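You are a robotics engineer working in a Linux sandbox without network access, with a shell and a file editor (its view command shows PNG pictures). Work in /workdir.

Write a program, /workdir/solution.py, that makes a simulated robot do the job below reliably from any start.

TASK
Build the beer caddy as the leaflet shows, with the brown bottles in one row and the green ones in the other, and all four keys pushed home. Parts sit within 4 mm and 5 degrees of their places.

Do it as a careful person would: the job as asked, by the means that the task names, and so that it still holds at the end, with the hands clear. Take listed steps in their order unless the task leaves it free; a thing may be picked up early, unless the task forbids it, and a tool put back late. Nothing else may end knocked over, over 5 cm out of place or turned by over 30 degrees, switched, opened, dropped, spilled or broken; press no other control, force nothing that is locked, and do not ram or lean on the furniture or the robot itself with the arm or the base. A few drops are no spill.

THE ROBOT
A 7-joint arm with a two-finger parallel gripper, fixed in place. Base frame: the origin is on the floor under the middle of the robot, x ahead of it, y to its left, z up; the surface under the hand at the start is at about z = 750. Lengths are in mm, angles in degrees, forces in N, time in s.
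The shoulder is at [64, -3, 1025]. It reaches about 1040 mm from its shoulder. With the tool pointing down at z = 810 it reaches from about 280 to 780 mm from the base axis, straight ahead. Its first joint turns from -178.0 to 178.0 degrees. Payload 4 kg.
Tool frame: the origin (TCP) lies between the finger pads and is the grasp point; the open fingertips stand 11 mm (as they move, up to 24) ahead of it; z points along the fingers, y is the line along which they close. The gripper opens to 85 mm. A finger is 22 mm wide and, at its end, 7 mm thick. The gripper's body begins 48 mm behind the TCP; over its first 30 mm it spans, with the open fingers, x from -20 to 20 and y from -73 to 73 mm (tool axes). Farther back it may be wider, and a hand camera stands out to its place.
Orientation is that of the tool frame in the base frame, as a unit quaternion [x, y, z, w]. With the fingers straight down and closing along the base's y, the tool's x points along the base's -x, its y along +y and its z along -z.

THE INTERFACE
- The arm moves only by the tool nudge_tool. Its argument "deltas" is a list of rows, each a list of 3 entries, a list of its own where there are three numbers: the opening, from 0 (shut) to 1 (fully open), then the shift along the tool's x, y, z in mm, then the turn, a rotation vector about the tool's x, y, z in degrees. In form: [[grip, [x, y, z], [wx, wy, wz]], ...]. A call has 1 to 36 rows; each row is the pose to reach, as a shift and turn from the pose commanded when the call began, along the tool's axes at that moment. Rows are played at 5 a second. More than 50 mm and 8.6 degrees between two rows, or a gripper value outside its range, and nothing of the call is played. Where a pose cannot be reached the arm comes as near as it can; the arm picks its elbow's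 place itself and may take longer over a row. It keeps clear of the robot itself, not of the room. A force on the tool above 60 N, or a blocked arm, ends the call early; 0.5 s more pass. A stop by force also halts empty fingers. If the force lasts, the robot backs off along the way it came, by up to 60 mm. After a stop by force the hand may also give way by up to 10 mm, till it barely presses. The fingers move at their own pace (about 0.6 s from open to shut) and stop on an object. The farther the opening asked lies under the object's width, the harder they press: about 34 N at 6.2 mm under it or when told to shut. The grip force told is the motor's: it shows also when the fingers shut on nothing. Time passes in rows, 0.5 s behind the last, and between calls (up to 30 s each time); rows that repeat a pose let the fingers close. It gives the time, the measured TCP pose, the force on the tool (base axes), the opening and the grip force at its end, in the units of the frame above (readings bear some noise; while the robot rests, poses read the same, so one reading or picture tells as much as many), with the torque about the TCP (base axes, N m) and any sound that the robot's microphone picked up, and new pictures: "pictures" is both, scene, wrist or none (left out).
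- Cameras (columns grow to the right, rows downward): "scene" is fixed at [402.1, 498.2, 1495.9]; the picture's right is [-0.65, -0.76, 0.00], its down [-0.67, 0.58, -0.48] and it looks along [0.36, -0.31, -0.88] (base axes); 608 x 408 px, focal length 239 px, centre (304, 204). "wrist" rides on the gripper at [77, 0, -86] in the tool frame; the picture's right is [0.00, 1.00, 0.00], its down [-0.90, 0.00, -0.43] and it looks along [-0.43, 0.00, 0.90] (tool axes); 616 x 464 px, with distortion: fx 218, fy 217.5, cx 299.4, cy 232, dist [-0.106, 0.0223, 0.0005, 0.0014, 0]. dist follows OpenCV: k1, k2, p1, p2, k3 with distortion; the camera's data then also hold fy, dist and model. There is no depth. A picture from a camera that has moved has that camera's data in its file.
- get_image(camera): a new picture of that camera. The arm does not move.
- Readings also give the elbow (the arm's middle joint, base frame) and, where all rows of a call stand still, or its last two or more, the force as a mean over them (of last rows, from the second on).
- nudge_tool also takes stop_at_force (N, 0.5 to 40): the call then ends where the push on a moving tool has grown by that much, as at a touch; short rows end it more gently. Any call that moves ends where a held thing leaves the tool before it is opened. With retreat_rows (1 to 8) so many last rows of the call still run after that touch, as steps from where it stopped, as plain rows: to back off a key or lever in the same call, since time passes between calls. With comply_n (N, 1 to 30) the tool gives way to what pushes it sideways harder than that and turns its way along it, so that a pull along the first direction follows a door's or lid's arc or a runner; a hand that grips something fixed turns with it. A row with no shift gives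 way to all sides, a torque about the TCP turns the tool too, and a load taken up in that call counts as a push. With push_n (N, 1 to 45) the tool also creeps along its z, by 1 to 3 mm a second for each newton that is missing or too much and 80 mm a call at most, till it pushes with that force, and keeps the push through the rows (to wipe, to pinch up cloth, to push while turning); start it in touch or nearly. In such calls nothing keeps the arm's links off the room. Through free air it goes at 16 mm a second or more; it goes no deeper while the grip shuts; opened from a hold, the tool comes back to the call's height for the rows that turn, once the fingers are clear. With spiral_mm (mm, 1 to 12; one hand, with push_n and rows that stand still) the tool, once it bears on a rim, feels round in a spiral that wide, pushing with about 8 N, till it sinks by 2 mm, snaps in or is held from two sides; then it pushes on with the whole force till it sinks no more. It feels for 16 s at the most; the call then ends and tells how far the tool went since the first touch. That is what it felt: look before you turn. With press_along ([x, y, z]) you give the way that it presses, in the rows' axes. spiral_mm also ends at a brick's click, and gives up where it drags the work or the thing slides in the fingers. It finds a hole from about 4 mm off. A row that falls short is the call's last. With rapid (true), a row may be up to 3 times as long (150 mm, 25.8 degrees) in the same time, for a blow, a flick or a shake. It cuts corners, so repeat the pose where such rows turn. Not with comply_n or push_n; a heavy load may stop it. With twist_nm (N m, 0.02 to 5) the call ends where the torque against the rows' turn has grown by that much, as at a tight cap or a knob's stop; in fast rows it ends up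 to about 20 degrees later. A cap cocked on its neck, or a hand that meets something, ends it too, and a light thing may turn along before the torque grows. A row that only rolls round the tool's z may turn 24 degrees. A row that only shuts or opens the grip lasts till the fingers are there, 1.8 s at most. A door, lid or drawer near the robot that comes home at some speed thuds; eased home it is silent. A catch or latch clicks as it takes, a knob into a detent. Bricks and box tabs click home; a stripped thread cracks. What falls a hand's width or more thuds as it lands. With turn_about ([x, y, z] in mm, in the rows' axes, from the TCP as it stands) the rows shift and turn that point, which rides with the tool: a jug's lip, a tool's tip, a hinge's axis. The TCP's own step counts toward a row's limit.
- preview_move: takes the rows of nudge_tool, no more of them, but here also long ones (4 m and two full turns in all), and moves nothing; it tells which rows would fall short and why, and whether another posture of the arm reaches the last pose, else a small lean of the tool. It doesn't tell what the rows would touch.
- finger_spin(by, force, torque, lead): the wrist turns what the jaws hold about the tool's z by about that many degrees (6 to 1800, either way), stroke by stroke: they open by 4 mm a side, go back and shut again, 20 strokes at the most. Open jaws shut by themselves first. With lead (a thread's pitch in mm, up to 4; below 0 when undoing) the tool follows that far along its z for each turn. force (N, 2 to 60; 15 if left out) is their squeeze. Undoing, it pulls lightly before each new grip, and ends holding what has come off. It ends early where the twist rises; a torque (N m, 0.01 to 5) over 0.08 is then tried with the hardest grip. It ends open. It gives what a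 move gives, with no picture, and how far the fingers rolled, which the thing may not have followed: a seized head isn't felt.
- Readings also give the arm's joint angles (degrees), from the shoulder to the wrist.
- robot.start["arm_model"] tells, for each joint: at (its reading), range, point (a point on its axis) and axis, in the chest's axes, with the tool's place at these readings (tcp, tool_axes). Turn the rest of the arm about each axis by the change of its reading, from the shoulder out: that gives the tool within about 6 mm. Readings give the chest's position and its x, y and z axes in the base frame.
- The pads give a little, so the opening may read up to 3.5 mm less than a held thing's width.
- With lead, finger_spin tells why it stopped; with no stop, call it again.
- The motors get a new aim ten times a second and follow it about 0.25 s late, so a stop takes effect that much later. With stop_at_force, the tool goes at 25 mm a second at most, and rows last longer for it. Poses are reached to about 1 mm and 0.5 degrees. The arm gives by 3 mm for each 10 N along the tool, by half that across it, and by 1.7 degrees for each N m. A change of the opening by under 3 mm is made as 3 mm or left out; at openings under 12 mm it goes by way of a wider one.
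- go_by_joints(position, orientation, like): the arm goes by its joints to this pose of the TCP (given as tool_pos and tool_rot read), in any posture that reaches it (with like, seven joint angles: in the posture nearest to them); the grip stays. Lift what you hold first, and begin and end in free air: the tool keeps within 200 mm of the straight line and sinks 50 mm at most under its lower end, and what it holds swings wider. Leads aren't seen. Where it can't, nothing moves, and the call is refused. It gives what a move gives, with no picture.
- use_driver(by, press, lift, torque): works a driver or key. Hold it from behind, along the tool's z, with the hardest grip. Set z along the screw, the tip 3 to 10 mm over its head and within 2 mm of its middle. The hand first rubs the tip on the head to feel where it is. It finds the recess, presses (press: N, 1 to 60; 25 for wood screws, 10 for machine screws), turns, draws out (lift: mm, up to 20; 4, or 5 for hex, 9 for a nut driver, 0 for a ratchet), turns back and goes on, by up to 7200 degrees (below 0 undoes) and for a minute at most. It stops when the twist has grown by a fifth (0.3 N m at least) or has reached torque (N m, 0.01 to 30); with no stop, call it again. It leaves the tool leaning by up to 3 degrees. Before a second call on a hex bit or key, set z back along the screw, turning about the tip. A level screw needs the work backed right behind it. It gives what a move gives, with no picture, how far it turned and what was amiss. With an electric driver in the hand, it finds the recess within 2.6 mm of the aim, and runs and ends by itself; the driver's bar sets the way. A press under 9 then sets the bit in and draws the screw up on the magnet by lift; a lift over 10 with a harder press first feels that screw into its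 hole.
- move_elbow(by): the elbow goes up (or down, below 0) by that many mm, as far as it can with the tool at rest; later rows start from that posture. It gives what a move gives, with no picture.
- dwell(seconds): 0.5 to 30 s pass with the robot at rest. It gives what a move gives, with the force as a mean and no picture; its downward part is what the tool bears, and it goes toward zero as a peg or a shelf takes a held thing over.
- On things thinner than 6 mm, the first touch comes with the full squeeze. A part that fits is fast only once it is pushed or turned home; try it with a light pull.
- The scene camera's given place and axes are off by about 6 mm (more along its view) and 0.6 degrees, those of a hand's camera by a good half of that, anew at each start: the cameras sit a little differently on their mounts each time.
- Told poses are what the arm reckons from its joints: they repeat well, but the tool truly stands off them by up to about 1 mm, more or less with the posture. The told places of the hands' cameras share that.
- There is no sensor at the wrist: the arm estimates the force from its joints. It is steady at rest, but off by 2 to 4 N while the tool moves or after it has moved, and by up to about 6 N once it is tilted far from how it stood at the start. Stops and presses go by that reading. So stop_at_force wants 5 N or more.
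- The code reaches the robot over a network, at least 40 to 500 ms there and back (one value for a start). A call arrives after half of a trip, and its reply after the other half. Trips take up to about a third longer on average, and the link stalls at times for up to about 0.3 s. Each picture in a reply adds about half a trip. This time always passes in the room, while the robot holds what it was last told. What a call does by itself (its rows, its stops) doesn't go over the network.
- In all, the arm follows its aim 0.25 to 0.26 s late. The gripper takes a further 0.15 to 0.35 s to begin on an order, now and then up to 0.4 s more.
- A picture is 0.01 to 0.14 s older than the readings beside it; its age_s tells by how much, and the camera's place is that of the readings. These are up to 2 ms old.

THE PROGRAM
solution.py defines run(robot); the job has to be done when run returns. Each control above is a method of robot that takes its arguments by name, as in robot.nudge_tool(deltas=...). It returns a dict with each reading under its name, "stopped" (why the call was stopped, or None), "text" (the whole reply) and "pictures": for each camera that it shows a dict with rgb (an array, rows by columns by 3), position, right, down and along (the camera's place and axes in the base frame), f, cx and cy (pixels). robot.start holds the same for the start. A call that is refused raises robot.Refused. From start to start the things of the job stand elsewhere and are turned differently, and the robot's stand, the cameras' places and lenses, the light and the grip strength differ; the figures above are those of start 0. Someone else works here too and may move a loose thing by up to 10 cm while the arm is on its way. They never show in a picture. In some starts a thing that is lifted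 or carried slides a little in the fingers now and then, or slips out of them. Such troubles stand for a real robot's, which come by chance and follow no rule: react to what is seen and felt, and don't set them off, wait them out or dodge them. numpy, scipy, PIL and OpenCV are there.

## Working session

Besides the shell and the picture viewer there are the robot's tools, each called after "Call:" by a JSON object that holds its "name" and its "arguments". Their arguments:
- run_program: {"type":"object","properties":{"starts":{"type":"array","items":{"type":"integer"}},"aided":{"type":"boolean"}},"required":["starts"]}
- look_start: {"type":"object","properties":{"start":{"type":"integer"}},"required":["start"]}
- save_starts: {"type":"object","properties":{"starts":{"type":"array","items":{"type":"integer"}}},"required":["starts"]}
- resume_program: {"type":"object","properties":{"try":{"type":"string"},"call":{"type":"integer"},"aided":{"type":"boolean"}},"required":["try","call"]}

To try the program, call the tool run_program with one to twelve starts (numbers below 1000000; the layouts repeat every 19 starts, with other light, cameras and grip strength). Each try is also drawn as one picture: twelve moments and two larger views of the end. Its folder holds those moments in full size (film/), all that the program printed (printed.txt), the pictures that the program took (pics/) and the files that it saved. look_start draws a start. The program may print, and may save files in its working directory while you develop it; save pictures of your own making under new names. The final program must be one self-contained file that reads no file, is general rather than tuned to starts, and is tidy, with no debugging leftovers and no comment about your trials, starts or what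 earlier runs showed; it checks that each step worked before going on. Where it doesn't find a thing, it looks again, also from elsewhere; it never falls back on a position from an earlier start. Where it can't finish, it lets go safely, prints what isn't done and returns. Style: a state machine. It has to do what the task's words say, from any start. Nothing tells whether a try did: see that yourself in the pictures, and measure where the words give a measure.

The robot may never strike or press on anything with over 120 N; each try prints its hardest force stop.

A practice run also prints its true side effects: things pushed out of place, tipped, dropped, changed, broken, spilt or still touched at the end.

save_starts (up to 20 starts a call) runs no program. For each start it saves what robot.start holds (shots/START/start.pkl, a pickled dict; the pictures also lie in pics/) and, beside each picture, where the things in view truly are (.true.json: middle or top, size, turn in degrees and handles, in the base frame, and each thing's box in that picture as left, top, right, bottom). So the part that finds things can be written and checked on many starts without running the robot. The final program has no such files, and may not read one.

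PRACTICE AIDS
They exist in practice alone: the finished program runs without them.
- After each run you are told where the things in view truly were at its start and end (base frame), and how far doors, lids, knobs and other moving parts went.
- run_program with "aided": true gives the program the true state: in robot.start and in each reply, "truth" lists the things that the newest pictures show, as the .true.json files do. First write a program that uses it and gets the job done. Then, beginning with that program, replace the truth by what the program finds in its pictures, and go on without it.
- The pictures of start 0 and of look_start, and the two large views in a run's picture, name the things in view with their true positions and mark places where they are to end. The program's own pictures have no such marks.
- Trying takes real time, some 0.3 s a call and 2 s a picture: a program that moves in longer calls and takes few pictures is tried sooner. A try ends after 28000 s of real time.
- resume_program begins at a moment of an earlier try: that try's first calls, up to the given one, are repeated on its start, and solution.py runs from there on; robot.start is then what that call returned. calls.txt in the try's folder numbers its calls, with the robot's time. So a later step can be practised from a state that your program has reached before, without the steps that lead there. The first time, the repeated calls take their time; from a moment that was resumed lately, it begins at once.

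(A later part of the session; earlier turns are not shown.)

```bash
cd /workdir && cat src/h_job.py
```

```text
# ---------------------------------------------------------------- the job

SURVEY = [hand_pose(point, heading) for point, heading in (
    ((430, -280, 1130), -125), ((450, 0, 1130), -90), ((430, 330, 1130), -50), ((430, 470, 1110), -75),
    ((540, 330, 1080), 205), ((600, 60, 1080), 180), ((470, 180, 1130), 105), ((470, -150, 1130), 75))]
HEADROOM = Shape([box((230, 1100), (-750, 750), (TABLE, TABLE + 280))])
PATIENCE = 12
END_PLAY = 4.0


class Trouble(Exception):
    """Something did not go as planned."""


class Job:
    """The state machine. Each state is a method that returns the next state, or None at the end."""

    def __init__(self, robot):
        self.arm, self.world, self.jobs = Arm(robot), World(), leaflet_jobs()
        self.done = 0
        self.transfer = self.steps = self.held = self.sighting = None
        self.way_out, self.shunned, self.troubles = [], [], 0

    def run(self, state):
        while state:
            try:
                state = state()
            except (Trouble, self.arm.robot.Refused) as trouble:
                print("Trouble:", trouble)
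                self.troubles += 1
                state = self.recover if self.troubles < PATIENCE + 3 else None
        if self.done < len(self.jobs):
            print("Not done:", ", ".join(job[0].title for job in self.jobs[self.done:]))

    # ------------------------------------------------------------ moving and looking

    def travel(self, goal, space=None):
        arm, load, carried = self.arm, None, []
        if self.held is not None:
            carried = [self.transfer.thing]
            load = carry(self.held, carried[0].shape.surface)
        self.way_out = []
        rows = route(arm.aim, arm.roll, goal, space or Space(self.world.bodies(carried)), int(round(arm.width)), load)
        if rows is None:
            raise Trouble("there is no free way")
        if not arm.play(rows, free=True):
            raise Trouble("the arm was stopped on its way")
        arm.lift_elbow()

    def guarded(self, *goals, step=8.0, force=12.0):
        if not self.arm.move(*goals, step=step, stop_at_force=force, free=True):
            raise Trouble("the hand touched something")

    def look_at(self, thing, count, distances):
        views = []
        for _ in range(count):
            goal = viewpoint(self.world, self.arm, thing, views, distances)
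            if goal is not None:
                self.travel(goal)
                views.append(self.arm.view())
        return views

    def way(self):
        """The tool's poses that take the held part along its step."""
        transfer, world = self.transfer, self.world
        return [T @ transfer.put @ inv(self.held) for T in transfer.step.placed(world.floor.pose, world.sway)]

    def short_of(self, goal, along):
        return (goal[:3, 3] - self.arm.pose[:3, 3]) @ along

    def touch(self, goal, along, force=7.0):
        """Goes to a pose and a little beyond, till something bears the tool. Returns how far beyond that was."""
        push = self.arm.give(force * along)
        for count in (1, 2, 3):
            aim = shift(*count * push) @ goal
            if not self.arm.move(aim, step=3, stop_at_force=force + 9) or self.short_of(aim, along) > 0.45 * push @ along:
                break
        return -self.short_of(goal, along)

    def holding(self):
        return self.held is not None and self.arm.width > self.transfer.grasp.width - 4

    def follow_slide(self, view):
        """Allows for a slide of the part in the fingers, and tells whether there was one. A part that can't be built
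        in as it is held now has to be put back."""
        world, transfer = self.world, self.transfer
        thing, step = transfer.thing, transfer.step
        if len(self.sighting.points) < 15:
            return False
        fit = fit_slide(view, self.sighting, thing.kind, transfer.grasp.width)
        usable = fit.share > 0.35
        if fit.change is not None and usable:
            self.held = fit.change @ self.held
            self.sighting.move(fit.change)
            grasp = copy.copy(transfer.grasp)
            grasp.hold = inv(self.held)
            cost, _ = best_hold(thing.kind, chain(step.placed(world.floor.pose, world.sway), 16), grasp,
                                Space(world.bodies([thing])), [transfer.put])
            usable = cost < np.inf and (thing.kind is not handle_kind or transfer.attempts or self.troubles > 3)
        if not usable and step.seat is not None:
            transfer.attempts = max(transfer.attempts, 1)
            raise Trouble("the " + thing.kind.name + " has slid in the fingers")
        return fit.change is not None

    def measure_hold(self, view, leeway=1.0, pushes=()):
        """Measures just where the part sits in the fingers, and where the caddy is."""
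        world = self.world
        fit = fit_hold(view, world, self.transfer.thing, self.held, leeway, pushes)
        if self.transfer.step.seat is not None:
            if fit.support < 0.35:
                raise Trouble("the caddy is not where it was")
            world.set_caddy(fit.caddy, fit.sway)
        return fit.held

    # ------------------------------------------------------------ states: finding things

    def rise(self):
        arm = self.arm
        arm.move(raised(arm.aim, max(0.0, 1110 - arm.aim[2, 3])), opening=FULL_OPENING, free=True)
        return self.survey

    def survey(self):
        world, views = self.world, []
        for goal in sorted((SURVEY, SURVEY[::-1]), key=lambda poses: abs(posture(poses[0])[1] - self.arm.roll))[0]:
            self.travel(goal, Space([(HEADROOM, np.eye(4))]) if world.floor is None else None)
            views.append(self.arm.view())
        if world.floor is None:
            balance(views)
            floor = spot_floor(Chart(views))
            floor = None if floor is None else calibrate(views, floor, (9, 6, 4, 3, 2, 2))
            if floor is None:
                raise Trouble("the caddy's floor is not to be seen")
            world.chart = Chart(views)
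            world.rack, world.tray = find_rack(world.chart), find_tray(world.chart)
            if world.rack is None or world.tray is None:
                raise Trouble("the rack or the tray is not to be seen")
            world.leaflet, world.table = find_leaflet(world.chart), find_table(world.chart)
            world.floor = Thing(floor_kind, floor)
            world.floor.seat = np.eye(4)
            world.things = [world.floor, Thing(handle_kind, world.tray @ HANDLE_REST)]
            world.things += [Thing(kind, world.rack @ T) for kind, T in RACK_SLOTS]
        chart = Chart(views)
        if not locate_caddy(chart, world):
            raise Trouble("the caddy is not to be seen")
        thing = self.transfer and self.transfer.thing
        if thing in world.loose() and thing.kind not in BOTTLES + (key_kind,):
            pose = find_panel(chart, world, thing)
            if pose is None:
                raise Trouble("the " + thing.kind.name + " is not to be seen")
            thing.pose = pose
        take_stock(chart, world)
        return self.calibrate if world.site is None else self.plan

    def calibrate(self):
        world = self.world
        views = self.look_at(world.floor, 4, (230, 280, 330))
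        floor = calibrate(views + world.chart.views, world.floor.pose, (3, 2, 2), world.bodies([world.floor]))
        if floor is None:
            raise Trouble("the caddy's floor is not where it was")
        world.set_caddy(floor)
        world.site = choose_site(world, self.jobs)
        if world.site is None:
            raise Trouble("there is no room to build in")
        return self.plan

    # ------------------------------------------------------------ states: moving one part

    def plan(self):
        world, floor = self.world, self.world.floor
        if self.done == len(self.jobs):
            return self.finish
        small = [t for t in world.loose() if t.kind in BOTTLES + (key_kind,)]
        astray = self.done == 0 and norm(carry(floor.pose, FLOOR.corners)[:, None] - carry(world.site, FLOOR.corners)).min(1).max() > 8
        in_the_way = within(WORK_ZONE, world.site, small) + within(FLOOR, floor.pose, small, 4) if self.done < 4 else []
        if in_the_way:
            things = in_the_way[:1]
            self.steps = [step for spot in free_spots(world, things[0]) for step in rest_steps(things[0], spot)
                          if things[0].kind is key_kind or tilt_of(step.way[-1]) < 45]
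        elif astray:
            things, self.steps = [floor], [rest_step(floor_kind, world.site)]
        else:
            self.steps = self.jobs[self.done]
            things = world.loose(self.steps[0].kind)
        self.transfer = plan_transfer(world, things, self.steps, self.shunned)
        if self.transfer is None:
            self.shunned = []
            raise Trouble("no way to take a " + self.steps[0].kind.name)
        return self.inspect

    def inspect(self):
        """Keys and lying things get a closer look from two sides."""
        world, thing = self.world, self.transfer.thing
        if thing.kind is key_kind or tilt_of(thing.pose) > 45:
            views, before = self.look_at(thing, 2, (200, 250, 310, 380)), thing.pose
            if thing.kind is key_kind:
                score, thing.pose = fit_key(views, world, carry(thing.pose, KEY_HEAD))
                found = score > 0.3
            else:
                fit = refit(views, world, thing)
                found, thing.pose = fit.found, fit.pose
            if not found:
                raise Trouble("the " + thing.kind.name + " is not where it was")
            thing.pose = min((thing.pose @ spin for spin in thing.kind.symmetries), key=lambda T: norm(unscrew(inv(before) @ T)[3:]))
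            if norm(carry(thing.pose, thing.shape.corners) - carry(before, thing.shape.corners)).max() > 1.5:
                self.transfer = plan_transfer(world, [thing], self.steps, self.shunned)
                if self.transfer is None:
                    return self.plan
        return self.pick

    def pick(self):
        arm, transfer = self.arm, self.transfer
        thing, grasp = transfer.thing, transfer.grasp
        self.shunned.append((thing, grasp))
        self.travel(thing.pose @ transfer.take @ grasp.hold @ shift(z=-STANDOFF))
        if not transfer.retakes:
            fit = refit([arm.view()], self.world, thing)
            if not fit.found:
                self.shunned.pop()
                raise Trouble("the " + thing.kind.name + " is not where it was")
            thing.pose, transfer.home = fit.pose, fit.pose @ transfer.take
        goal = thing.pose @ transfer.take @ grasp.hold
        self.way_out = [goal, goal @ shift(z=-STANDOFF)]
        arm.move(self.way_out[-1], opening=grasp.opening, free=True)
        self.guarded(goal @ shift(z=-12), goal, force=10)
        arm.grip(0)
        if abs(arm.width + 1 - grasp.width) > (7 if grasp.rough else 3.5):
            raise Trouble("the fingers missed the " + thing.kind.name)
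        self.shunned.pop()
        error = unscrew(inv(arm.pose) @ goal)
        self.held = screw(error * (1, 0, 1, 0, 1, 0)) @ inv(grasp.hold)
        self.sighting = Sighting(arm.view(), thing.shape, self.held, self.world.bodies([thing]))
        self.way_out = [arm.aim, shift(*transfer.exit) @ arm.aim]
        self.guarded(self.way_out[-1], force=25)
        return self.carry

    def carry(self):
        for _ in range(3):
            self.travel(self.way()[0])
            if not self.follow_slide(self.arm.view()):
                break
        self.way_out = self.way()[::-1]
        self.guarded(*self.way()[:-2], force=15)
        return self.align

    def align(self):
        for _ in range(4):
            view = self.arm.view()
            self.follow_slide(view)
            self.held = self.measure_hold(view)
            goal = self.way()[-3]
            if norm(unscrew(inv(self.arm.pose) @ goal) * (1, 1, 1, 2, 2, 2)) < 3:
                break
            self.guarded(goal, step=4)
        return self.insert

    def insert(self):
        arm, world, step = self.arm, self.world, self.transfer.step
        built_in = step.seat is not None
        self.way_out = self.way()[::-1]
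        gate, end = self.way()[-2:]
        along = (end - gate)[:3, 3] / norm((end - gate)[:3, 3])
        if step.kind is end_kind and built_in:
            self.guarded(raised(gate, 11), step=4)
            self.held = inv(gate) @ raised(gate @ self.held, self.touch(gate, -UP))
            gate, end = self.way()[-2:]
        arm.move(gate, step=4, stop_at_force=14, free=step.kind is not end_kind)
        for entry in step.entries:
            self.enter(end, along, entry)
        if step.kind is end_kind and built_in:
            self.push_end(along)
        elif step.kind is handle_kind and built_in:
            self.guarded(shift(*END_PLAY * along) @ end, end, step=4, force=16)
        elif step.kind is short_kind and built_in:
            self.guarded(end, step=3)
        else:
            self.set_down(end, along)
        if built_in and step.kind is key_kind and world.built(handle_kind) and self.done == len(self.jobs) - 2:
            self.centre_handle()
        return self.release

    def enter(self, end, along, entry):
        """Takes the part past a rim, feeling round in wider circles while it catches."""
        arm = self.arm
        u = np.cross(along, (0.6, 0.8, 0.0) if abs(along[2]) > 0.5 else UP)
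        u, v = u / norm(u), np.cross(along, u / norm(u))
        depths = np.arange(entry + 2.0, max(entry - 6.1, 0.9), -1.0)
        for radius in (0.0, 1.2, 2.2, 3.2):
            if not arm.move(shift(*-(entry + 3) * along) @ end, step=5, stop_at_force=14):
                raise Trouble("the part is stuck")
            rows = [shift(*-depth * along + radius * (np.cos(1.4 * i) * u + np.sin(1.4 * i) * v)) @ end
                    for i, depth in enumerate(depths)]
            inside = shift(*-depths[-1] * along) @ end
            if arm.play(rows + [inside], stop_at_force=14) and self.short_of(inside, along) < 1.8:
                return
            if not self.holding():
                break
            arm.move(shift(*-(entry + 4) * along) @ end, step=4, free=True)
        raise Trouble("the part does not go in")

    def set_down(self, end, along):
        """Lowers the part till it is borne. A key that stops short is pushed harder."""
        arm, step = self.arm, self.transfer.step
        if arm.move(shift(*-5 * along) @ end, step=4, stop_at_force=12):
            self.touch(end, along)
        for force in (18, 30) if step.kind is key_kind and step.seat is not None else ():
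            if self.short_of(end, along) > 2:
                self.touch(end, along, force)
        short = self.short_of(end, along)
        if short > (9 if step.seat is not None else 16):
            raise Trouble("the part is stuck")
        self.held = inv(end) @ shift(*short * along) @ end @ self.held
        arm.move(self.way()[-1])

    def push_end(self, along):
        """Slides an end home in short pushes, and looks each time how far the floor has given way. Where it binds,
        the fingers let it settle on the table."""
        arm, floor = self.arm, self.world.floor
        start, gap = floor.middle, self.short_of(self.way()[-1], along)
        for _ in range(12):
            arm.move(shift(*min(2.5, 8 - gap) * along) @ self.way()[-1], step=4, stop_at_force=16)
            self.measure_hold(arm.view(), 0.5, (4, -4, 8, -8))
            before, gap = gap, self.short_of(self.way()[-1], along)
            if gap < 0.6:
                return
            if norm(floor.middle - start) > 15:
                break
            if gap > before - min(4, before / 2):
                arm.grip(self.transfer.grasp.width + 6)
                arm.grip(0)
        raise Trouble("the end does not go home")

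    def centre_handle(self):
        """Pushes the handle by its first key, till that bears on the end and the other hole is free."""
        world = self.world
        if abs(world.sway) > 0.8:
            inward = -np.sign(self.transfer.step.seat[0, 3]) * world.floor.pose[:3, 0]
            world.set_caddy(world.floor.pose, 0.0)
            self.arm.move(shift(*END_PLAY * inward) @ self.way()[-1], step=2, stop_at_force=8)
            self.arm.move(self.way()[-1], step=2)

    def release(self):
        arm, transfer = self.arm, self.transfer
        thing, step = transfer.thing, transfer.step
        if not self.holding():
            raise Trouble("the " + thing.kind.name + " has slipped out")
        arm.grip(max(transfer.grasp.opening, 16))
        if step.seat is None:
            rest, pose = step.way[-1] @ transfer.put, arm.pose @ self.held
            thing.pose = shift(*(pose - rest)[:2, 3]) @ rest
        else:
            thing.seat = step.seat
            self.world.set_caddy(self.world.floor.pose)
        self.held, self.way_out = None, []
        arm.move(arm.aim @ shift(z=-STANDOFF), step=8, stop_at_force=15, free=True)
        if step.seat is not None:
            return self.verify
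        return self.survey if transfer.attempts else self.plan

    def verify(self):
        """Looks whether the part is in its seat, in doubt from more sides. One that is askew is put in again."""
        world, transfer = self.world, self.transfer
        thing, step = transfer.thing, transfer.step
        views = [self.arm.view()]
        fit = fit_seat(views, world, thing, step.along)
        if fit.error > 0.55 or fit.share < 0.55 or fit.count < 20:
            views += self.look_at(thing, 2, (260, 330, 400))
            fit = fit_seat(views, world, thing, step.along)
        if fit.share < 0.25:
            thing.seat = None
            raise Trouble("the " + thing.kind.name + " is not in its place")
        world.set_caddy(fit.caddy, world.sway + fit.values[0] if thing.kind is handle_kind else fit.sway)
        if fit.error > 0.9 and transfer.retakes < 2:
            gate, end = step.placed(world.floor.pose, world.sway)[-2:]
            thing.seat, thing.pose = None, fit.pose
            transfer.take, transfer.exit = transfer.put, (gate - end)[:3, 3]
            transfer.retakes += 1
            return self.pick
        if thing.kind is handle_kind:
            self.jobs[-2:] = sorted(self.jobs[-2:], key=lambda job: -job[0].seat[0, 3] * world.sway)
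        self.done += 1
        self.troubles, self.shunned = 0, []
        return self.plan

    # ------------------------------------------------------------ states: troubles, and the end

    def recover(self):
        """Backs out. A part that is still held is tried once more, then put back; else the robot takes stock anew."""
        arm, transfer = self.arm, self.transfer
        way_out, self.way_out = chain(self.way_out or [arm.aim, raised(arm.aim, 15)], 5), []
        dropped_in = False
        if not self.holding():
            if self.held is not None and transfer.step.seat is not None:
                dropped_in = norm((arm.pose - self.way()[-1])[:2, 3]) < 15
                way_out = chain([arm.aim, arm.aim @ shift(z=-STANDOFF)], 5) if dropped_in else way_out
            self.held = None
            if arm.opening == 0:
                arm.grip(max(transfer.grasp.opening, 16))
        nearest = np.argmin([norm((T - arm.pose)[:3, 3]) for T in way_out])
        arm.move(*way_out[nearest:], step=6, stop_at_force=30, free=True)
        if dropped_in:
            transfer.thing.seat = transfer.step.seat
            self.world.set_caddy(self.world.floor.pose)
            return self.verify
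        if self.held is None:
            return self.survey if self.troubles < PATIENCE else self.finish
        transfer.attempts += 1
        if transfer.attempts > 4 or self.troubles > PATIENCE:
            return self.let_go
        if transfer.attempts == 2:
            self.shunned += [(transfer.thing, transfer.grasp)] * (self.troubles > 3)
            transfer.step, transfer.put = return_step(transfer.thing.kind, transfer.home), np.eye(4)
        return self.carry

    def let_go(self):
        """Lowers a part that can't be put anywhere till something bears it, and opens."""
        arm = self.arm
        arm.move(raised(arm.aim, TABLE - arm.aim[2, 3]), step=5, stop_at_force=8)
        arm.grip(max(self.transfer.grasp.opening, 16))
        self.transfer.thing.pose, self.held = arm.pose @ self.held, None
        arm.move(arm.aim @ shift(z=-STANDOFF), step=8, stop_at_force=15, free=True)
        return self.survey if self.troubles < PATIENCE else self.finish

    def finish(self):
        self.troubles = PATIENCE + 2
        self.travel(SURVEY[1])
        return None


def run(robot):
    job = Job(robot)
    job.run(job.rise)
```

```bash
cd /workdir && cat src/e_find.py
```

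```text
# ---------------------------------------------------------------- finding things

class Chart:
    """Level maps of the table's surroundings, as a set of views shows them."""

    def __init__(self, views, low=(190, -750), high=(1050, 750), cell=3.0):
        self.views, self.low, self.cell = views, np.array(low, float), cell
        self.grid = np.stack(np.meshgrid(np.arange(low[0], high[0], cell), np.arange(low[1], high[1], cell)), -1)
        self.maps = {}

    def level(self, colour, z):
        if (colour, z) not in self.maps:
            points = np.dstack([self.grid, np.full(self.grid.shape[:2], z)])
            self.maps[colour, z] = evidence(self.views, colour, points, 0.04 * len(self.views)).astype(np.float32)
        return self.maps[colour, z]

    def match(self, pattern, yaw=0.0):
        """The pattern's score at each cell. A pattern lists (colour, height, weight, points in x and y)."""
        score = 0.0
        for colour, z, weight, points in pattern:
            cells = np.round(points[:, :2] @ turn(z=yaw)[:2, :2].T / self.cell).astype(int)
            half = np.abs(cells).max()
            kernel = np.zeros((2 * half + 1, 2 * half + 1), np.float32)
            np.add.at(kernel, (cells[:, 1] + half, cells[:, 0] + half), weight / len(cells))
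            score = score + cv2.filter2D(self.level(colour, z), -1, kernel, borderType=cv2.BORDER_CONSTANT)
        return score

    def peaks(self, pattern, yaws=(0.0,), count=1, apart=40.0):
        """The best places of a pattern: (score, x, y, yaw)."""
        scores = np.array([self.match(pattern, yaw) for yaw in yaws])
        best, found = scores.max(0), []
        for _ in range(count):
            row, column = np.unravel_index(best.argmax(), best.shape)
            found.append((best[row, column], *self.grid[row, column], yaws[scores[:, row, column].argmax()]))
            best[norm(self.grid - self.grid[row, column]) < apart] = -9
        return found


def outline_pattern(colour, placed, z, base, rim=12.0):
    """The cut through some shapes at a height has the colour, and a rim round it hasn't."""
    points = box(np.arange(-200, 201, 3), np.arange(-200, 201, 3), [z])
    distance = np.min([shape.distance(carry(inv(T), points)) for shape, T in placed], 0)
    return [(colour, base + z, 1.0, points[distance < 0.1]),
            (colour, base + z, -1.0, points[(distance > 3) & (distance < 3 + rim)])]


def carry_all(poses, points):
    return points @ poses[:, :3, :3].transpose(0, 2, 1) + poses[:, None, :3, 3]


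def face_spots(centre, size, count):
    """Points spread over a box's faces, each with its share of the face as a vector along the face's normal."""
    steps = (np.arange(count) + 0.5) / count - 0.5
    spots = np.vstack([np.roll(box((-0.5, 0.5), steps, steps), axis, 1) for axis in range(3)])
    areas = np.repeat(np.diag(np.prod(size) / np.array(size)) / count ** 2, 2 * count ** 2, 0)
    return centre + spots * size, areas


KEY_HEAD = np.array([0.0, 0.0, 33.0])
KEY_FACES = [("orange", 1.0, *face_spots(KEY_HEAD, (14, 22, 22), 4)),
             ("shank", 0.5, *face_spots((0, 0, 10), (13, 9, 18), 2))]


def key_likeness(views, poses):
    """The area of a key's outline that has its colours, less the area that hasn't, in units of its head."""
    total, weight = 0.0, 0.1
    for view in views:
        sight = view.eye - carry(poses[0], KEY_HEAD)
        local = sight / norm(sight) @ poses[:, :3, :3]
        shown = sample(view.unmasked, view.pixels(carry(poses[0], KEY_FACES[0][2]))).mean() ** 2
        for colour, worth, points, areas in KEY_FACES if shown > 0.1 else ():
            pixels = view.pixels(carry_all(poses, points))
            agreement = (2 * sample(view.colours[colour], pixels) - 1) * sample(view.unmasked, pixels)
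            total = total + shown * worth * np.sum(agreement * np.abs(local @ areas.T), 1) / 1100
        weight += shown
    return total / weight + np.zeros(len(poses))


def likeness(views, kind, poses):
    """For each pose of a part, how well its marks show their colours (0 to 1)."""
    poses = np.asarray(poses).reshape(-1, 4, 4)
    if kind is key_kind:
        return key_likeness(views, poses)
    total = 0.0
    for colour, points in kind.marks:
        total = total + evidence(views, colour, carry_all(poses, points)).mean(1) * len(points)
    return total / sum(len(points) for _, points in kind.marks)


def poses_from(values):
    poses = np.tile(np.eye(4), (len(values), 1, 1))
    poses[:, :3, :3], poses[:, :3, 3] = Rotation.from_rotvec(values[:, 3:], degrees=True).as_matrix(), values[:, :3]
    return poses


def settle(views, kind, pose, leeway, tries=150):
    """Varies a pose along and about the base axes till the part's colours agree best."""
    pivot = shift(*carry(pose, KEY_HEAD if kind is key_kind else kind.shape.centre))
    chance = np.random.default_rng(0)
    mean, spread = np.zeros(6), np.array(leeway, float)
    for _ in range(5):
        values = mean + spread * chance.standard_normal((tries, 6))
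        best = values[np.argsort(-likeness(views, kind, pivot @ poses_from(values) @ inv(pivot) @ pose))[:tries // 12]]
        mean, spread = best.mean(0), np.minimum(1.2 * best.std(0), spread)
    pose = pivot @ screw(mean) @ inv(pivot) @ pose
    return likeness(views, kind, pose)[0], pose


def fit_pose(views, placed, pose, leeway, others=(), reaches=(5, 3, 2, 2)):
    """Fits a rigid group of shapes by its edges, shifting and turning it along and about the base axes."""
    pivot = shift(*carry(pose @ placed[0][1], placed[0][0].centre))
    free = np.flatnonzero(leeway)

    def moved(values):
        full = np.zeros(6)
        full[free] = values
        return pivot @ screw(full) @ inv(pivot) @ pose

    fit = fit_edges(views, lambda values, _: [(shape, moved(values) @ T) for shape, T in placed],
                    np.array(leeway, float)[free], reaches, others, group=len(placed))
    fit.pose = moved(fit.values)
    return fit


def level_leeway(mm, degrees):
    return mm, mm, 0, 0, 0, degrees


def alone(shape):
    return [(shape, np.eye(4))]


def calibrate(views, floor, reaches, others=()):
    """Finds the correction of the camera's place together with the floor's pose. Returns that pose."""
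    def moved(values):
        return floor @ flat(values[6], values[7], 0, values[8])

    fit = fit_edges(views, lambda values, _: [(FLOOR, moved(values))], (5, 5, 5, 0.6, 0.6, 0.6, 5, 5, 4), reaches, others,
                    mount=lambda values: screw(values[:6]), start=np.r_[unscrew(views[0].camera.mount), 0, 0, 0])
    return moved(fit.values) if fit.share > 0.3 else None


def spot_floor(chart):
    score, x, y, yaw = chart.peaks(outline_pattern("wood", alone(FLOOR), 25, TABLE), np.arange(0, 180, 4))[0]
    return flat(x, y, TABLE, yaw) if score > 0.4 else None


def find_rack(chart):
    panels = [(kind.shape, T) for kind, T in RACK_SLOTS]
    pale = [(kind.shape, T) for kind, T in RACK_SLOTS if kind is not side_kind]
    base = TABLE + BOARD
    pattern = outline_pattern("bright", pale[:3], 50, base, 20) + outline_pattern("bright", pale[3:], 200, base, 30)
    pattern.append(("table", base, -1.0, box((-150, -135, 135, 150), np.arange(-190, 20, 10), [0])))
    pattern.append(("table", base, 1.0, box((-175, 175), np.arange(-190, 60, 10), [0])))
    score, x, y, yaw = chart.peaks(pattern, np.arange(-45, 46, 3))[0]
    fit = fit_pose(chart.views, panels + alone(RACK), flat(x, y, base, yaw), level_leeway(5, 3), (), (6, 4, 3, 2))
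    return fit.pose if score > 1.0 and fit.share > 0.35 else None


def find_tray(chart):
    base = TABLE + BOARD
    xs, ys = np.arange(-150, 151, 10), np.arange(-70, 181, 10)
    pattern = outline_pattern("wood", alone(Shape(TRAY.solids[1:5])), 23, base) + [
        ("table", base, -1.0, np.vstack([box(xs, (-72, 182), [0]), box((-150, 150), ys, [0])])),
        ("table", base, 1.0, np.vstack([box(xs, (-90, 200), [0]), box((-168, 168), ys, [0])]))]
    score, x, y, yaw = chart.peaks(pattern, np.arange(-45, 46, 3))[0]
    fit = fit_pose(chart.views, alone(TRAY), flat(x, y, base, yaw), level_leeway(4, 3), (), (4, 3, 2, 2))
    return fit.pose if score > 0.6 else None


def find_leaflet(chart):
    def band(z, xs):
        return box(xs, [LEAFLET_SLOPE * z], [0])

    wide = np.arange(-200, 201, 10)
    pattern = [("white", TABLE + 12, 1.0, band(12, wide)), ("white", TABLE, -1.0, box(wide, (-8, -16), [0])),
               ("white", TABLE + 220, 0.5, band(220, wide)), ("white", TABLE + 120, 1.0, band(120, (-202, -190, 190, 202))),
               ("white", TABLE + 120, -1.0, band(120, (-230, -220, 220, 230)))]
    score, x, y, yaw = chart.peaks(pattern, np.arange(-140, -39, 2))[0]
    return flat(x, y, TABLE, yaw) if score > 1.0 else None


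def find_table(chart):
    """A map of the cells that are well within the table's top."""
    green = cv2.morphologyEx((chart.level("table", TABLE) > 0.6).astype(np.uint8), cv2.MORPH_OPEN, np.ones((7, 7)))
    table = np.zeros_like(green)
    cv2.fillConvexPoly(table, cv2.convexHull(cv2.findNonZero(green)), 1)
    return cv2.erode(table, np.ones((7, 7)), borderValue=0) > 0


def lying(kind, centre, yaw, roll=0.0):
    """A bottle or key on its side, with its head or neck along yaw."""
    return shift(*centre) @ turn(z=yaw) @ turn(y=90) @ turn(z=roll) @ shift(*-kind.shape.centre)


def refit_bottle(views, kind, pose, others=()):
    if tilt_of(pose) < 45:
        return fit_pose(views, alone(BOTTLE), pose, (4, 4, 0, 0, 0, 0), others, (4, 3, 2, 2))
    return fit_pose(views, alone(BOTTLE), pose, (5, 5, 4, 4, 4, 4), others, (6, 4, 3, 2))


def find_bottles(chart, world, kind, count):
    """Poses of up to `count` loose bottles of a kind, standing or lying."""
    (glass, _), (cap, _) = kind.marks
    views, starts = chart.views, []
    standing = [(cap, TABLE + 195, 1.0, circle(7, 0)), (cap, TABLE + 195, -0.7, circle(24, 0)),
                (glass, TABLE + 150, 0.7, circle(6, 0)), (glass, TABLE + 70, 0.7, circle(15, 0))]
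    for _, x, y, _ in chart.peaks(standing, count=count + 3):
        starts.append(settle(views, kind, shift(x, y, world.ground((x, y, 0))), (4, 4, 0, 0, 0, 0), tries=60)[1])
    on_its_side = outline_pattern(glass, [(BOTTLE, lying(kind, (0, 0, 0), 0))], 0, TABLE + 30)
    for _, x, y, yaw in chart.peaks(on_its_side, np.arange(0, 360, 10), 3, 70):
        starts.append(settle(views, kind, lying(kind, (x, y, world.ground((x, y, 0)) + 27.6), yaw), (3, 3, 3, 3, 3, 3))[1])
    offers = []
    for start in starts:
        fit = refit_bottle(views, kind, start)
        offers.append((likeness(views, kind, fit.pose)[0] * min(fit.share, fit.count / 250), fit.pose))
    found, axis = [], box([0], [0], np.arange(20, 181, 10))
    taken = [(t.shape, t.pose) for t in world.built()] + world.fixtures()
    for score, pose in sorted(offers, key=lambda offer: -offer[0]):
        free = all(shape.distance(carry(inv(T) @ pose, axis)).min() > 4 for shape, T in taken + found)
        if score > 0.2 and free and len(found) < count:
            found.append((BOTTLE, pose))
    return [pose for _, pose in found]


def fit_key(views, world, head):
    """Tries the ways a key can rest near a point, and returns the best score and pose."""
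    ground, offers = world.ground(head), []
    others = [(shape, T) for shape, T in world.bodies() if shape is not KEY]
    rests = [(np.eye(4), ground + 33, 180), (turn(y=90), ground + 7, 360), (turn(x=90), ground + 11, 360),
             (turn(x=180), ground + 11, 180)]
    if ground > TABLE and norm(carry(world.tray, SOCKETS)[:, :2] - head[:2]).min() < 12:
        rests[0] = np.eye(4), ground + SOCKET_TOP + 11, 180

    def offer(start, search, leeway, handicap):
        fit = fit_pose(views, alone(KEY), settle(views, key_kind, start, search)[1], leeway, others, (2, 1.5))
        sunk = max(0.0, TABLE - 1 - carry(fit.pose, KEY.corners)[:, 2].min())
        handicap += 0.03 * sunk + 0.15 * (fit.pose[2, 2] < -0.7)
        offers.append((0.7 * likeness(views, key_kind, fit.pose)[0] + 0.5 * fit.share - handicap, fit.pose))

    around, lump = box(np.arange(-14, 15, 2), np.arange(-14, 15, 2), [0]), box((-6, 6), (-6, 6), (-6, 6))
    for rest, z, period in rests:
        spots = around + (head[0], head[1], z)
        x, y, _ = spots[(evidence(views, "orange", spots[:, None] + lump).mean(1) - 0.004 * norm(around)).argmax()]
        tried = [flat(x + dx, y + dy, z, yaw) @ rest @ shift(*-KEY_HEAD)
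                 for yaw in range(0, period, 15) for dx in (-2, 0, 2) for dy in (-2, 0, 2)]
        offer(tried[likeness(views, key_kind, tried).argmax()], level_leeway(1.5, 8), level_leeway(1.5, 6), 0.0)
    for _, start in sorted(offers, key=lambda offer: -offer[0])[:3]:
        offer(start, (2, 2, 4, 15, 15, 15), (1.5, 1.5, 1.5, 6, 6, 6), 0.07)
    return max(offers, key=lambda offer: offer[0])


def find_keys(chart, world, count):
    """Poses of up to `count` loose keys."""
    offers = []
    for z in TABLE + np.arange(8, 45, 9):
        pattern = [("orange", z, 1.0, circle(4, 0, 6)), ("orange", z, -1.0, circle(21, 0, 16))]
        offers += [(score, np.array([x, y, z])) for score, x, y, _ in chart.peaks(pattern, count=8, apart=18)]
    found, tried = [], [carry(t.pose, KEY_HEAD) for t in world.built(key_kind)]
    for score, head in sorted(offers, key=lambda offer: -offer[0]):
        if score > 0.55 and all(norm((head - other) * (1, 1, 0.4)) > 17 for other in tried) and len(found) <= count:
            fit, pose = fit_key(chart.views, world, head)
            if all(norm(carry(pose, KEY_HEAD) - other) > 12 for other in tried):
                found.append((score + fit, pose))
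            tried += [head, carry(pose, KEY_HEAD)]
    return [pose for _, pose in sorted(found, key=lambda offer: -offer[0])[:count]]


def refit(views, world, thing):
    """Fits a loose part near its last pose. The fit's `found` tells whether the part is there."""
    others = world.bodies([thing])
    resting = np.abs(thing.pose[2, :3]).max() > 0.999
    if thing.kind in BOTTLES:
        fit = refit_bottle(views, thing.kind, thing.pose, others)
    elif thing.kind is key_kind:
        leeway = level_leeway(2, 5) if resting else (1.5, 1.5, 1, 3, 3, 3)
        fit = fit_pose(views, alone(KEY), thing.pose, leeway, others, (4, 3, 2, 2))
    else:
        leeway = level_leeway(3, 1.5) if resting else (2, 2, 1, 1, 1, 1)
        fit = fit_pose(views, alone(thing.shape), thing.pose, leeway, others, (6, 4, 3, 2))
    fit.found = fit.share > (0.4 if thing.kind in BOTTLES else 0.5) and fit.count > 12
    return fit


class Sighting:
    """The edges of a held part, just where a picture shows them, in the tool's frame. It serves as a shape in fits."""
    centre, radius = np.zeros(3), -np.inf

    def __init__(self, view, shape, held, others):
        fit = fit_edges([view], lambda values, _: [(shape, view.tool @ screw(values) @ held)],
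                        (1, 0.5, 1, 0.3, 0.7, 0.5), (4, 3, 2), others)
        pose = view.tool @ screw(fit.values) @ held
        points, ways = shape.edges(carry(inv(pose), view.eye))
        points, ways = carry(pose, points), ways @ pose[:3, :3].T
        pixels, _, contrast = find_edges(view, points, ways, 2.0)
        shown = view.sees(points, [(shape, pose)] + others) & (contrast > 7)
        points = view.eye + view.rays(pixels) * norm(points - view.eye)[:, None]
        self.points, self.ways = carry(inv(view.tool), points[shown]), ways[shown] @ view.tool[:3, :3]

    def edges(self, eye):
        return self.points, self.ways

    def move(self, change):
        self.points, self.ways = carry(change, self.points), self.ways @ change[:3, :3].T


def fit_slide(view, sighting, kind, width):
    """Whether a part has slid down and swivelled between the pads since it was sighted. The fit's `change` is that
    move in the tool's frame, or None. The edges that run from pad to pad tell most."""
    down = -view.tool[2, :3]
    pads = shift(z=fingertip(width) - 11) @ turn(y=np.degrees(np.arctan2(down[0], down[2])))
    aside = 2.0 if kind in BOTTLES + (key_kind,) else 0.6

    def fit_from(slide, swivel, leeway):
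        def change(values):
            return pads @ screw(values + (0, 0, slide, 0, swivel, 0)) @ inv(pads)

        fit = fit_edges([view], lambda values, _: [(sighting, view.tool @ change(values))], leeway, (5, 3, 2, 1.5))
        fit.change = change(fit.values)
        weights = 1 + 3 * (np.abs(fit.ways @ view.tool[:3, 1]) > 0.95)
        fit.merit = (np.sum((fit.borne_out - 0.4) * weights) / np.sqrt(len(sighting.points) + 1)
                     - slide / 40 - abs(swivel) / 30 - 0.3 * max(0, -1 - slide - fit.values[2]))
        return fit

    still = fit_from(0, 0, (0.2, 0.2, 0.3, 0.2, 0.2, 0.2))
    still.change = None
    still.merit += 1.0
    slid = [fit_from(slide, swivel, (aside, 0.3, 3, 0.3, 2.5, 0.3))
            for slide in (0, 4, 8, 12, 17) for swivel in (0, 3, -3, 6, -6, 9, -9, 13, -13)]
    return max([still] + slid, key=lambda fit: fit.merit)


def fit_with_caddy(views, world, thing, place, leeway, starts=((0, 0, 0, 0, 0, 0),), pushes=()):
    """Fits six values of a part, whose pose is place(values, view, caddy, sway), together with the caddy's pose, the
    handle's sway and the lean of each end. Of several starts for the part, and for how far the caddy was pushed
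    along its length, the one that the pictures bear out best wins."""
    built = [t for t in world.built() if t is not thing and t.kind not in BOTTLES]
    ends, others = world.built(end_kind), world.bodies(built + [thing])

    def caddy(values):
        return levelled(world.floor.pose) @ flat(*values[6:10]), world.sway + values[10]

    def layout(values, view):
        pose, sway = caddy(values)
        leans = {end: turn(x=lean) for end, lean in zip(ends, values[11:])}
        return [(thing.shape, place(values[:6], view, pose, sway))] + [
            (t.shape, pose @ swayed(t.seat, sway) @ leans.get(t, np.eye(4))) for t in built]

    def fit_from(part, push=0, sway=0):
        start = np.r_[part, push, 0, 0, 0, sway, np.zeros(len(ends))]
        fit = fit_edges(views, lambda values, view: layout(values + start, view),
                        np.r_[leeway, 3, 3, 0.5, 1.5, 2, [0.3] * len(ends)], (6, 4, 3, 2, 2), others)
        fit.values = fit.values + start
        fit.caddy, fit.sway = caddy(fit.values)
        fit.merit -= (5 + norm(start)) * start.any()
        return fit

    fits = [fit_from(start) for start in starts] + [fit_from(starts[0], push) for push in pushes]
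    if any(t.kind is handle_kind for t in built):
        fits += [fit_from(starts[0], 0, sway) for sway in (3, -3, 6, -6, 9, -9, 12, -12)]
    return max(fits, key=lambda fit: fit.merit)


def fit_hold(view, world, thing, held, leeway, pushes=()):
    """Fits a part's pose in the hand, close to where it is thought to be."""
    fit = fit_with_caddy([view], world, thing, lambda values, *_: view.tool @ screw(values) @ held,
                         leeway * np.array([1.5, 0.3, 1.2, 0.2, 0.6, 0.3]), pushes=pushes)
    fit.held = screw(fit.values[:6]) @ held
    return fit


def fit_seat(views, world, thing, along):
    """Fits how far a part is off its seat, in the caddy's axes; it may have stopped short on its way along a direction.
    The fit's `error` is that as a share of what the task allows."""
    def place(values, _, caddy, sway):
        seat = swayed(thing.seat, world.sway if thing.kind is handle_kind else sway)
        pivot = shift(*carry(seat, thing.shape.centre))
        return caddy @ pivot @ screw(values) @ inv(pivot) @ seat

    shortfalls = (0, 3, -3, 6, -6, 10) if thing.kind is handle_kind else (0, 4, 8, 14, 22)
    fit = fit_with_caddy(views, world, thing, place, (2, 2, 2, 1.5, 1.5, 1.5),
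                         [np.r_[-short * along, 0, 0, 0] for short in shortfalls])
    fit.pose = place(fit.values[:6], None, fit.caddy, fit.sway)
    fit.error = max(norm(fit.values[thing.kind is handle_kind:3]) / 4, norm(fit.values[3:6]) / 5)
    return fit


def locate_caddy(chart, world):
    """Finds what is built so far, where it was or elsewhere."""
    placed, others = [(t.shape, swayed(t.seat, world.sway)) for t in world.built()], world.bodies(world.things)
    starts = [world.floor.pose, spot_floor(chart)]
    fits = [fit_pose(chart.views, placed, T, level_leeway(4, 3), others, (6, 4, 3, 2)) for T in starts if T is not None]
    best = max(fits, key=lambda fit: fit.share)
    if best.share > 0.3:
        world.set_caddy(min((best.pose @ spin for spin in floor_kind.symmetries),
                            key=lambda T: abs(wrap(yaw_of(T) - yaw_of(world.floor.pose)))))
    return best.share > 0.3


def find_panel(chart, world, thing):
    """The pose of a loose panel or of the handle, or None."""
    others = world.bodies([thing])
    fits = [fit_pose(chart.views, alone(thing.shape), thing.pose @ shift(x=x), level_leeway(2, 0.5), others, (3, 2, 2))
            for x in (0, 5, -5, 10, -10, 16, -16)]
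    best = max(fits, key=lambda fit: fit.merit)
    return best.pose if best.share > 0.4 else None


def take_stock(chart, world):
    """Finds the loose bottles and keys anew."""
    world.things = [t for t in world.things if t.seat is not None or t.kind not in BOTTLES + (key_kind,)]
    for kind in BOTTLES:
        world.things += [Thing(kind, T) for T in find_bottles(chart, world, kind, 3 - len(world.built(kind)))]
    hiding = [(t.shape, t.pose) for t in world.things if t.kind in BOTTLES]
    hiding += [(LEAFLET, world.leaflet)] * (world.leaflet is not None)
    uncovered = Chart([view.ignoring(hiding) for view in chart.views])
    world.things += [Thing(key_kind, T) for T in find_keys(uncovered, world, 4 - len(world.built(key_kind)))]
```

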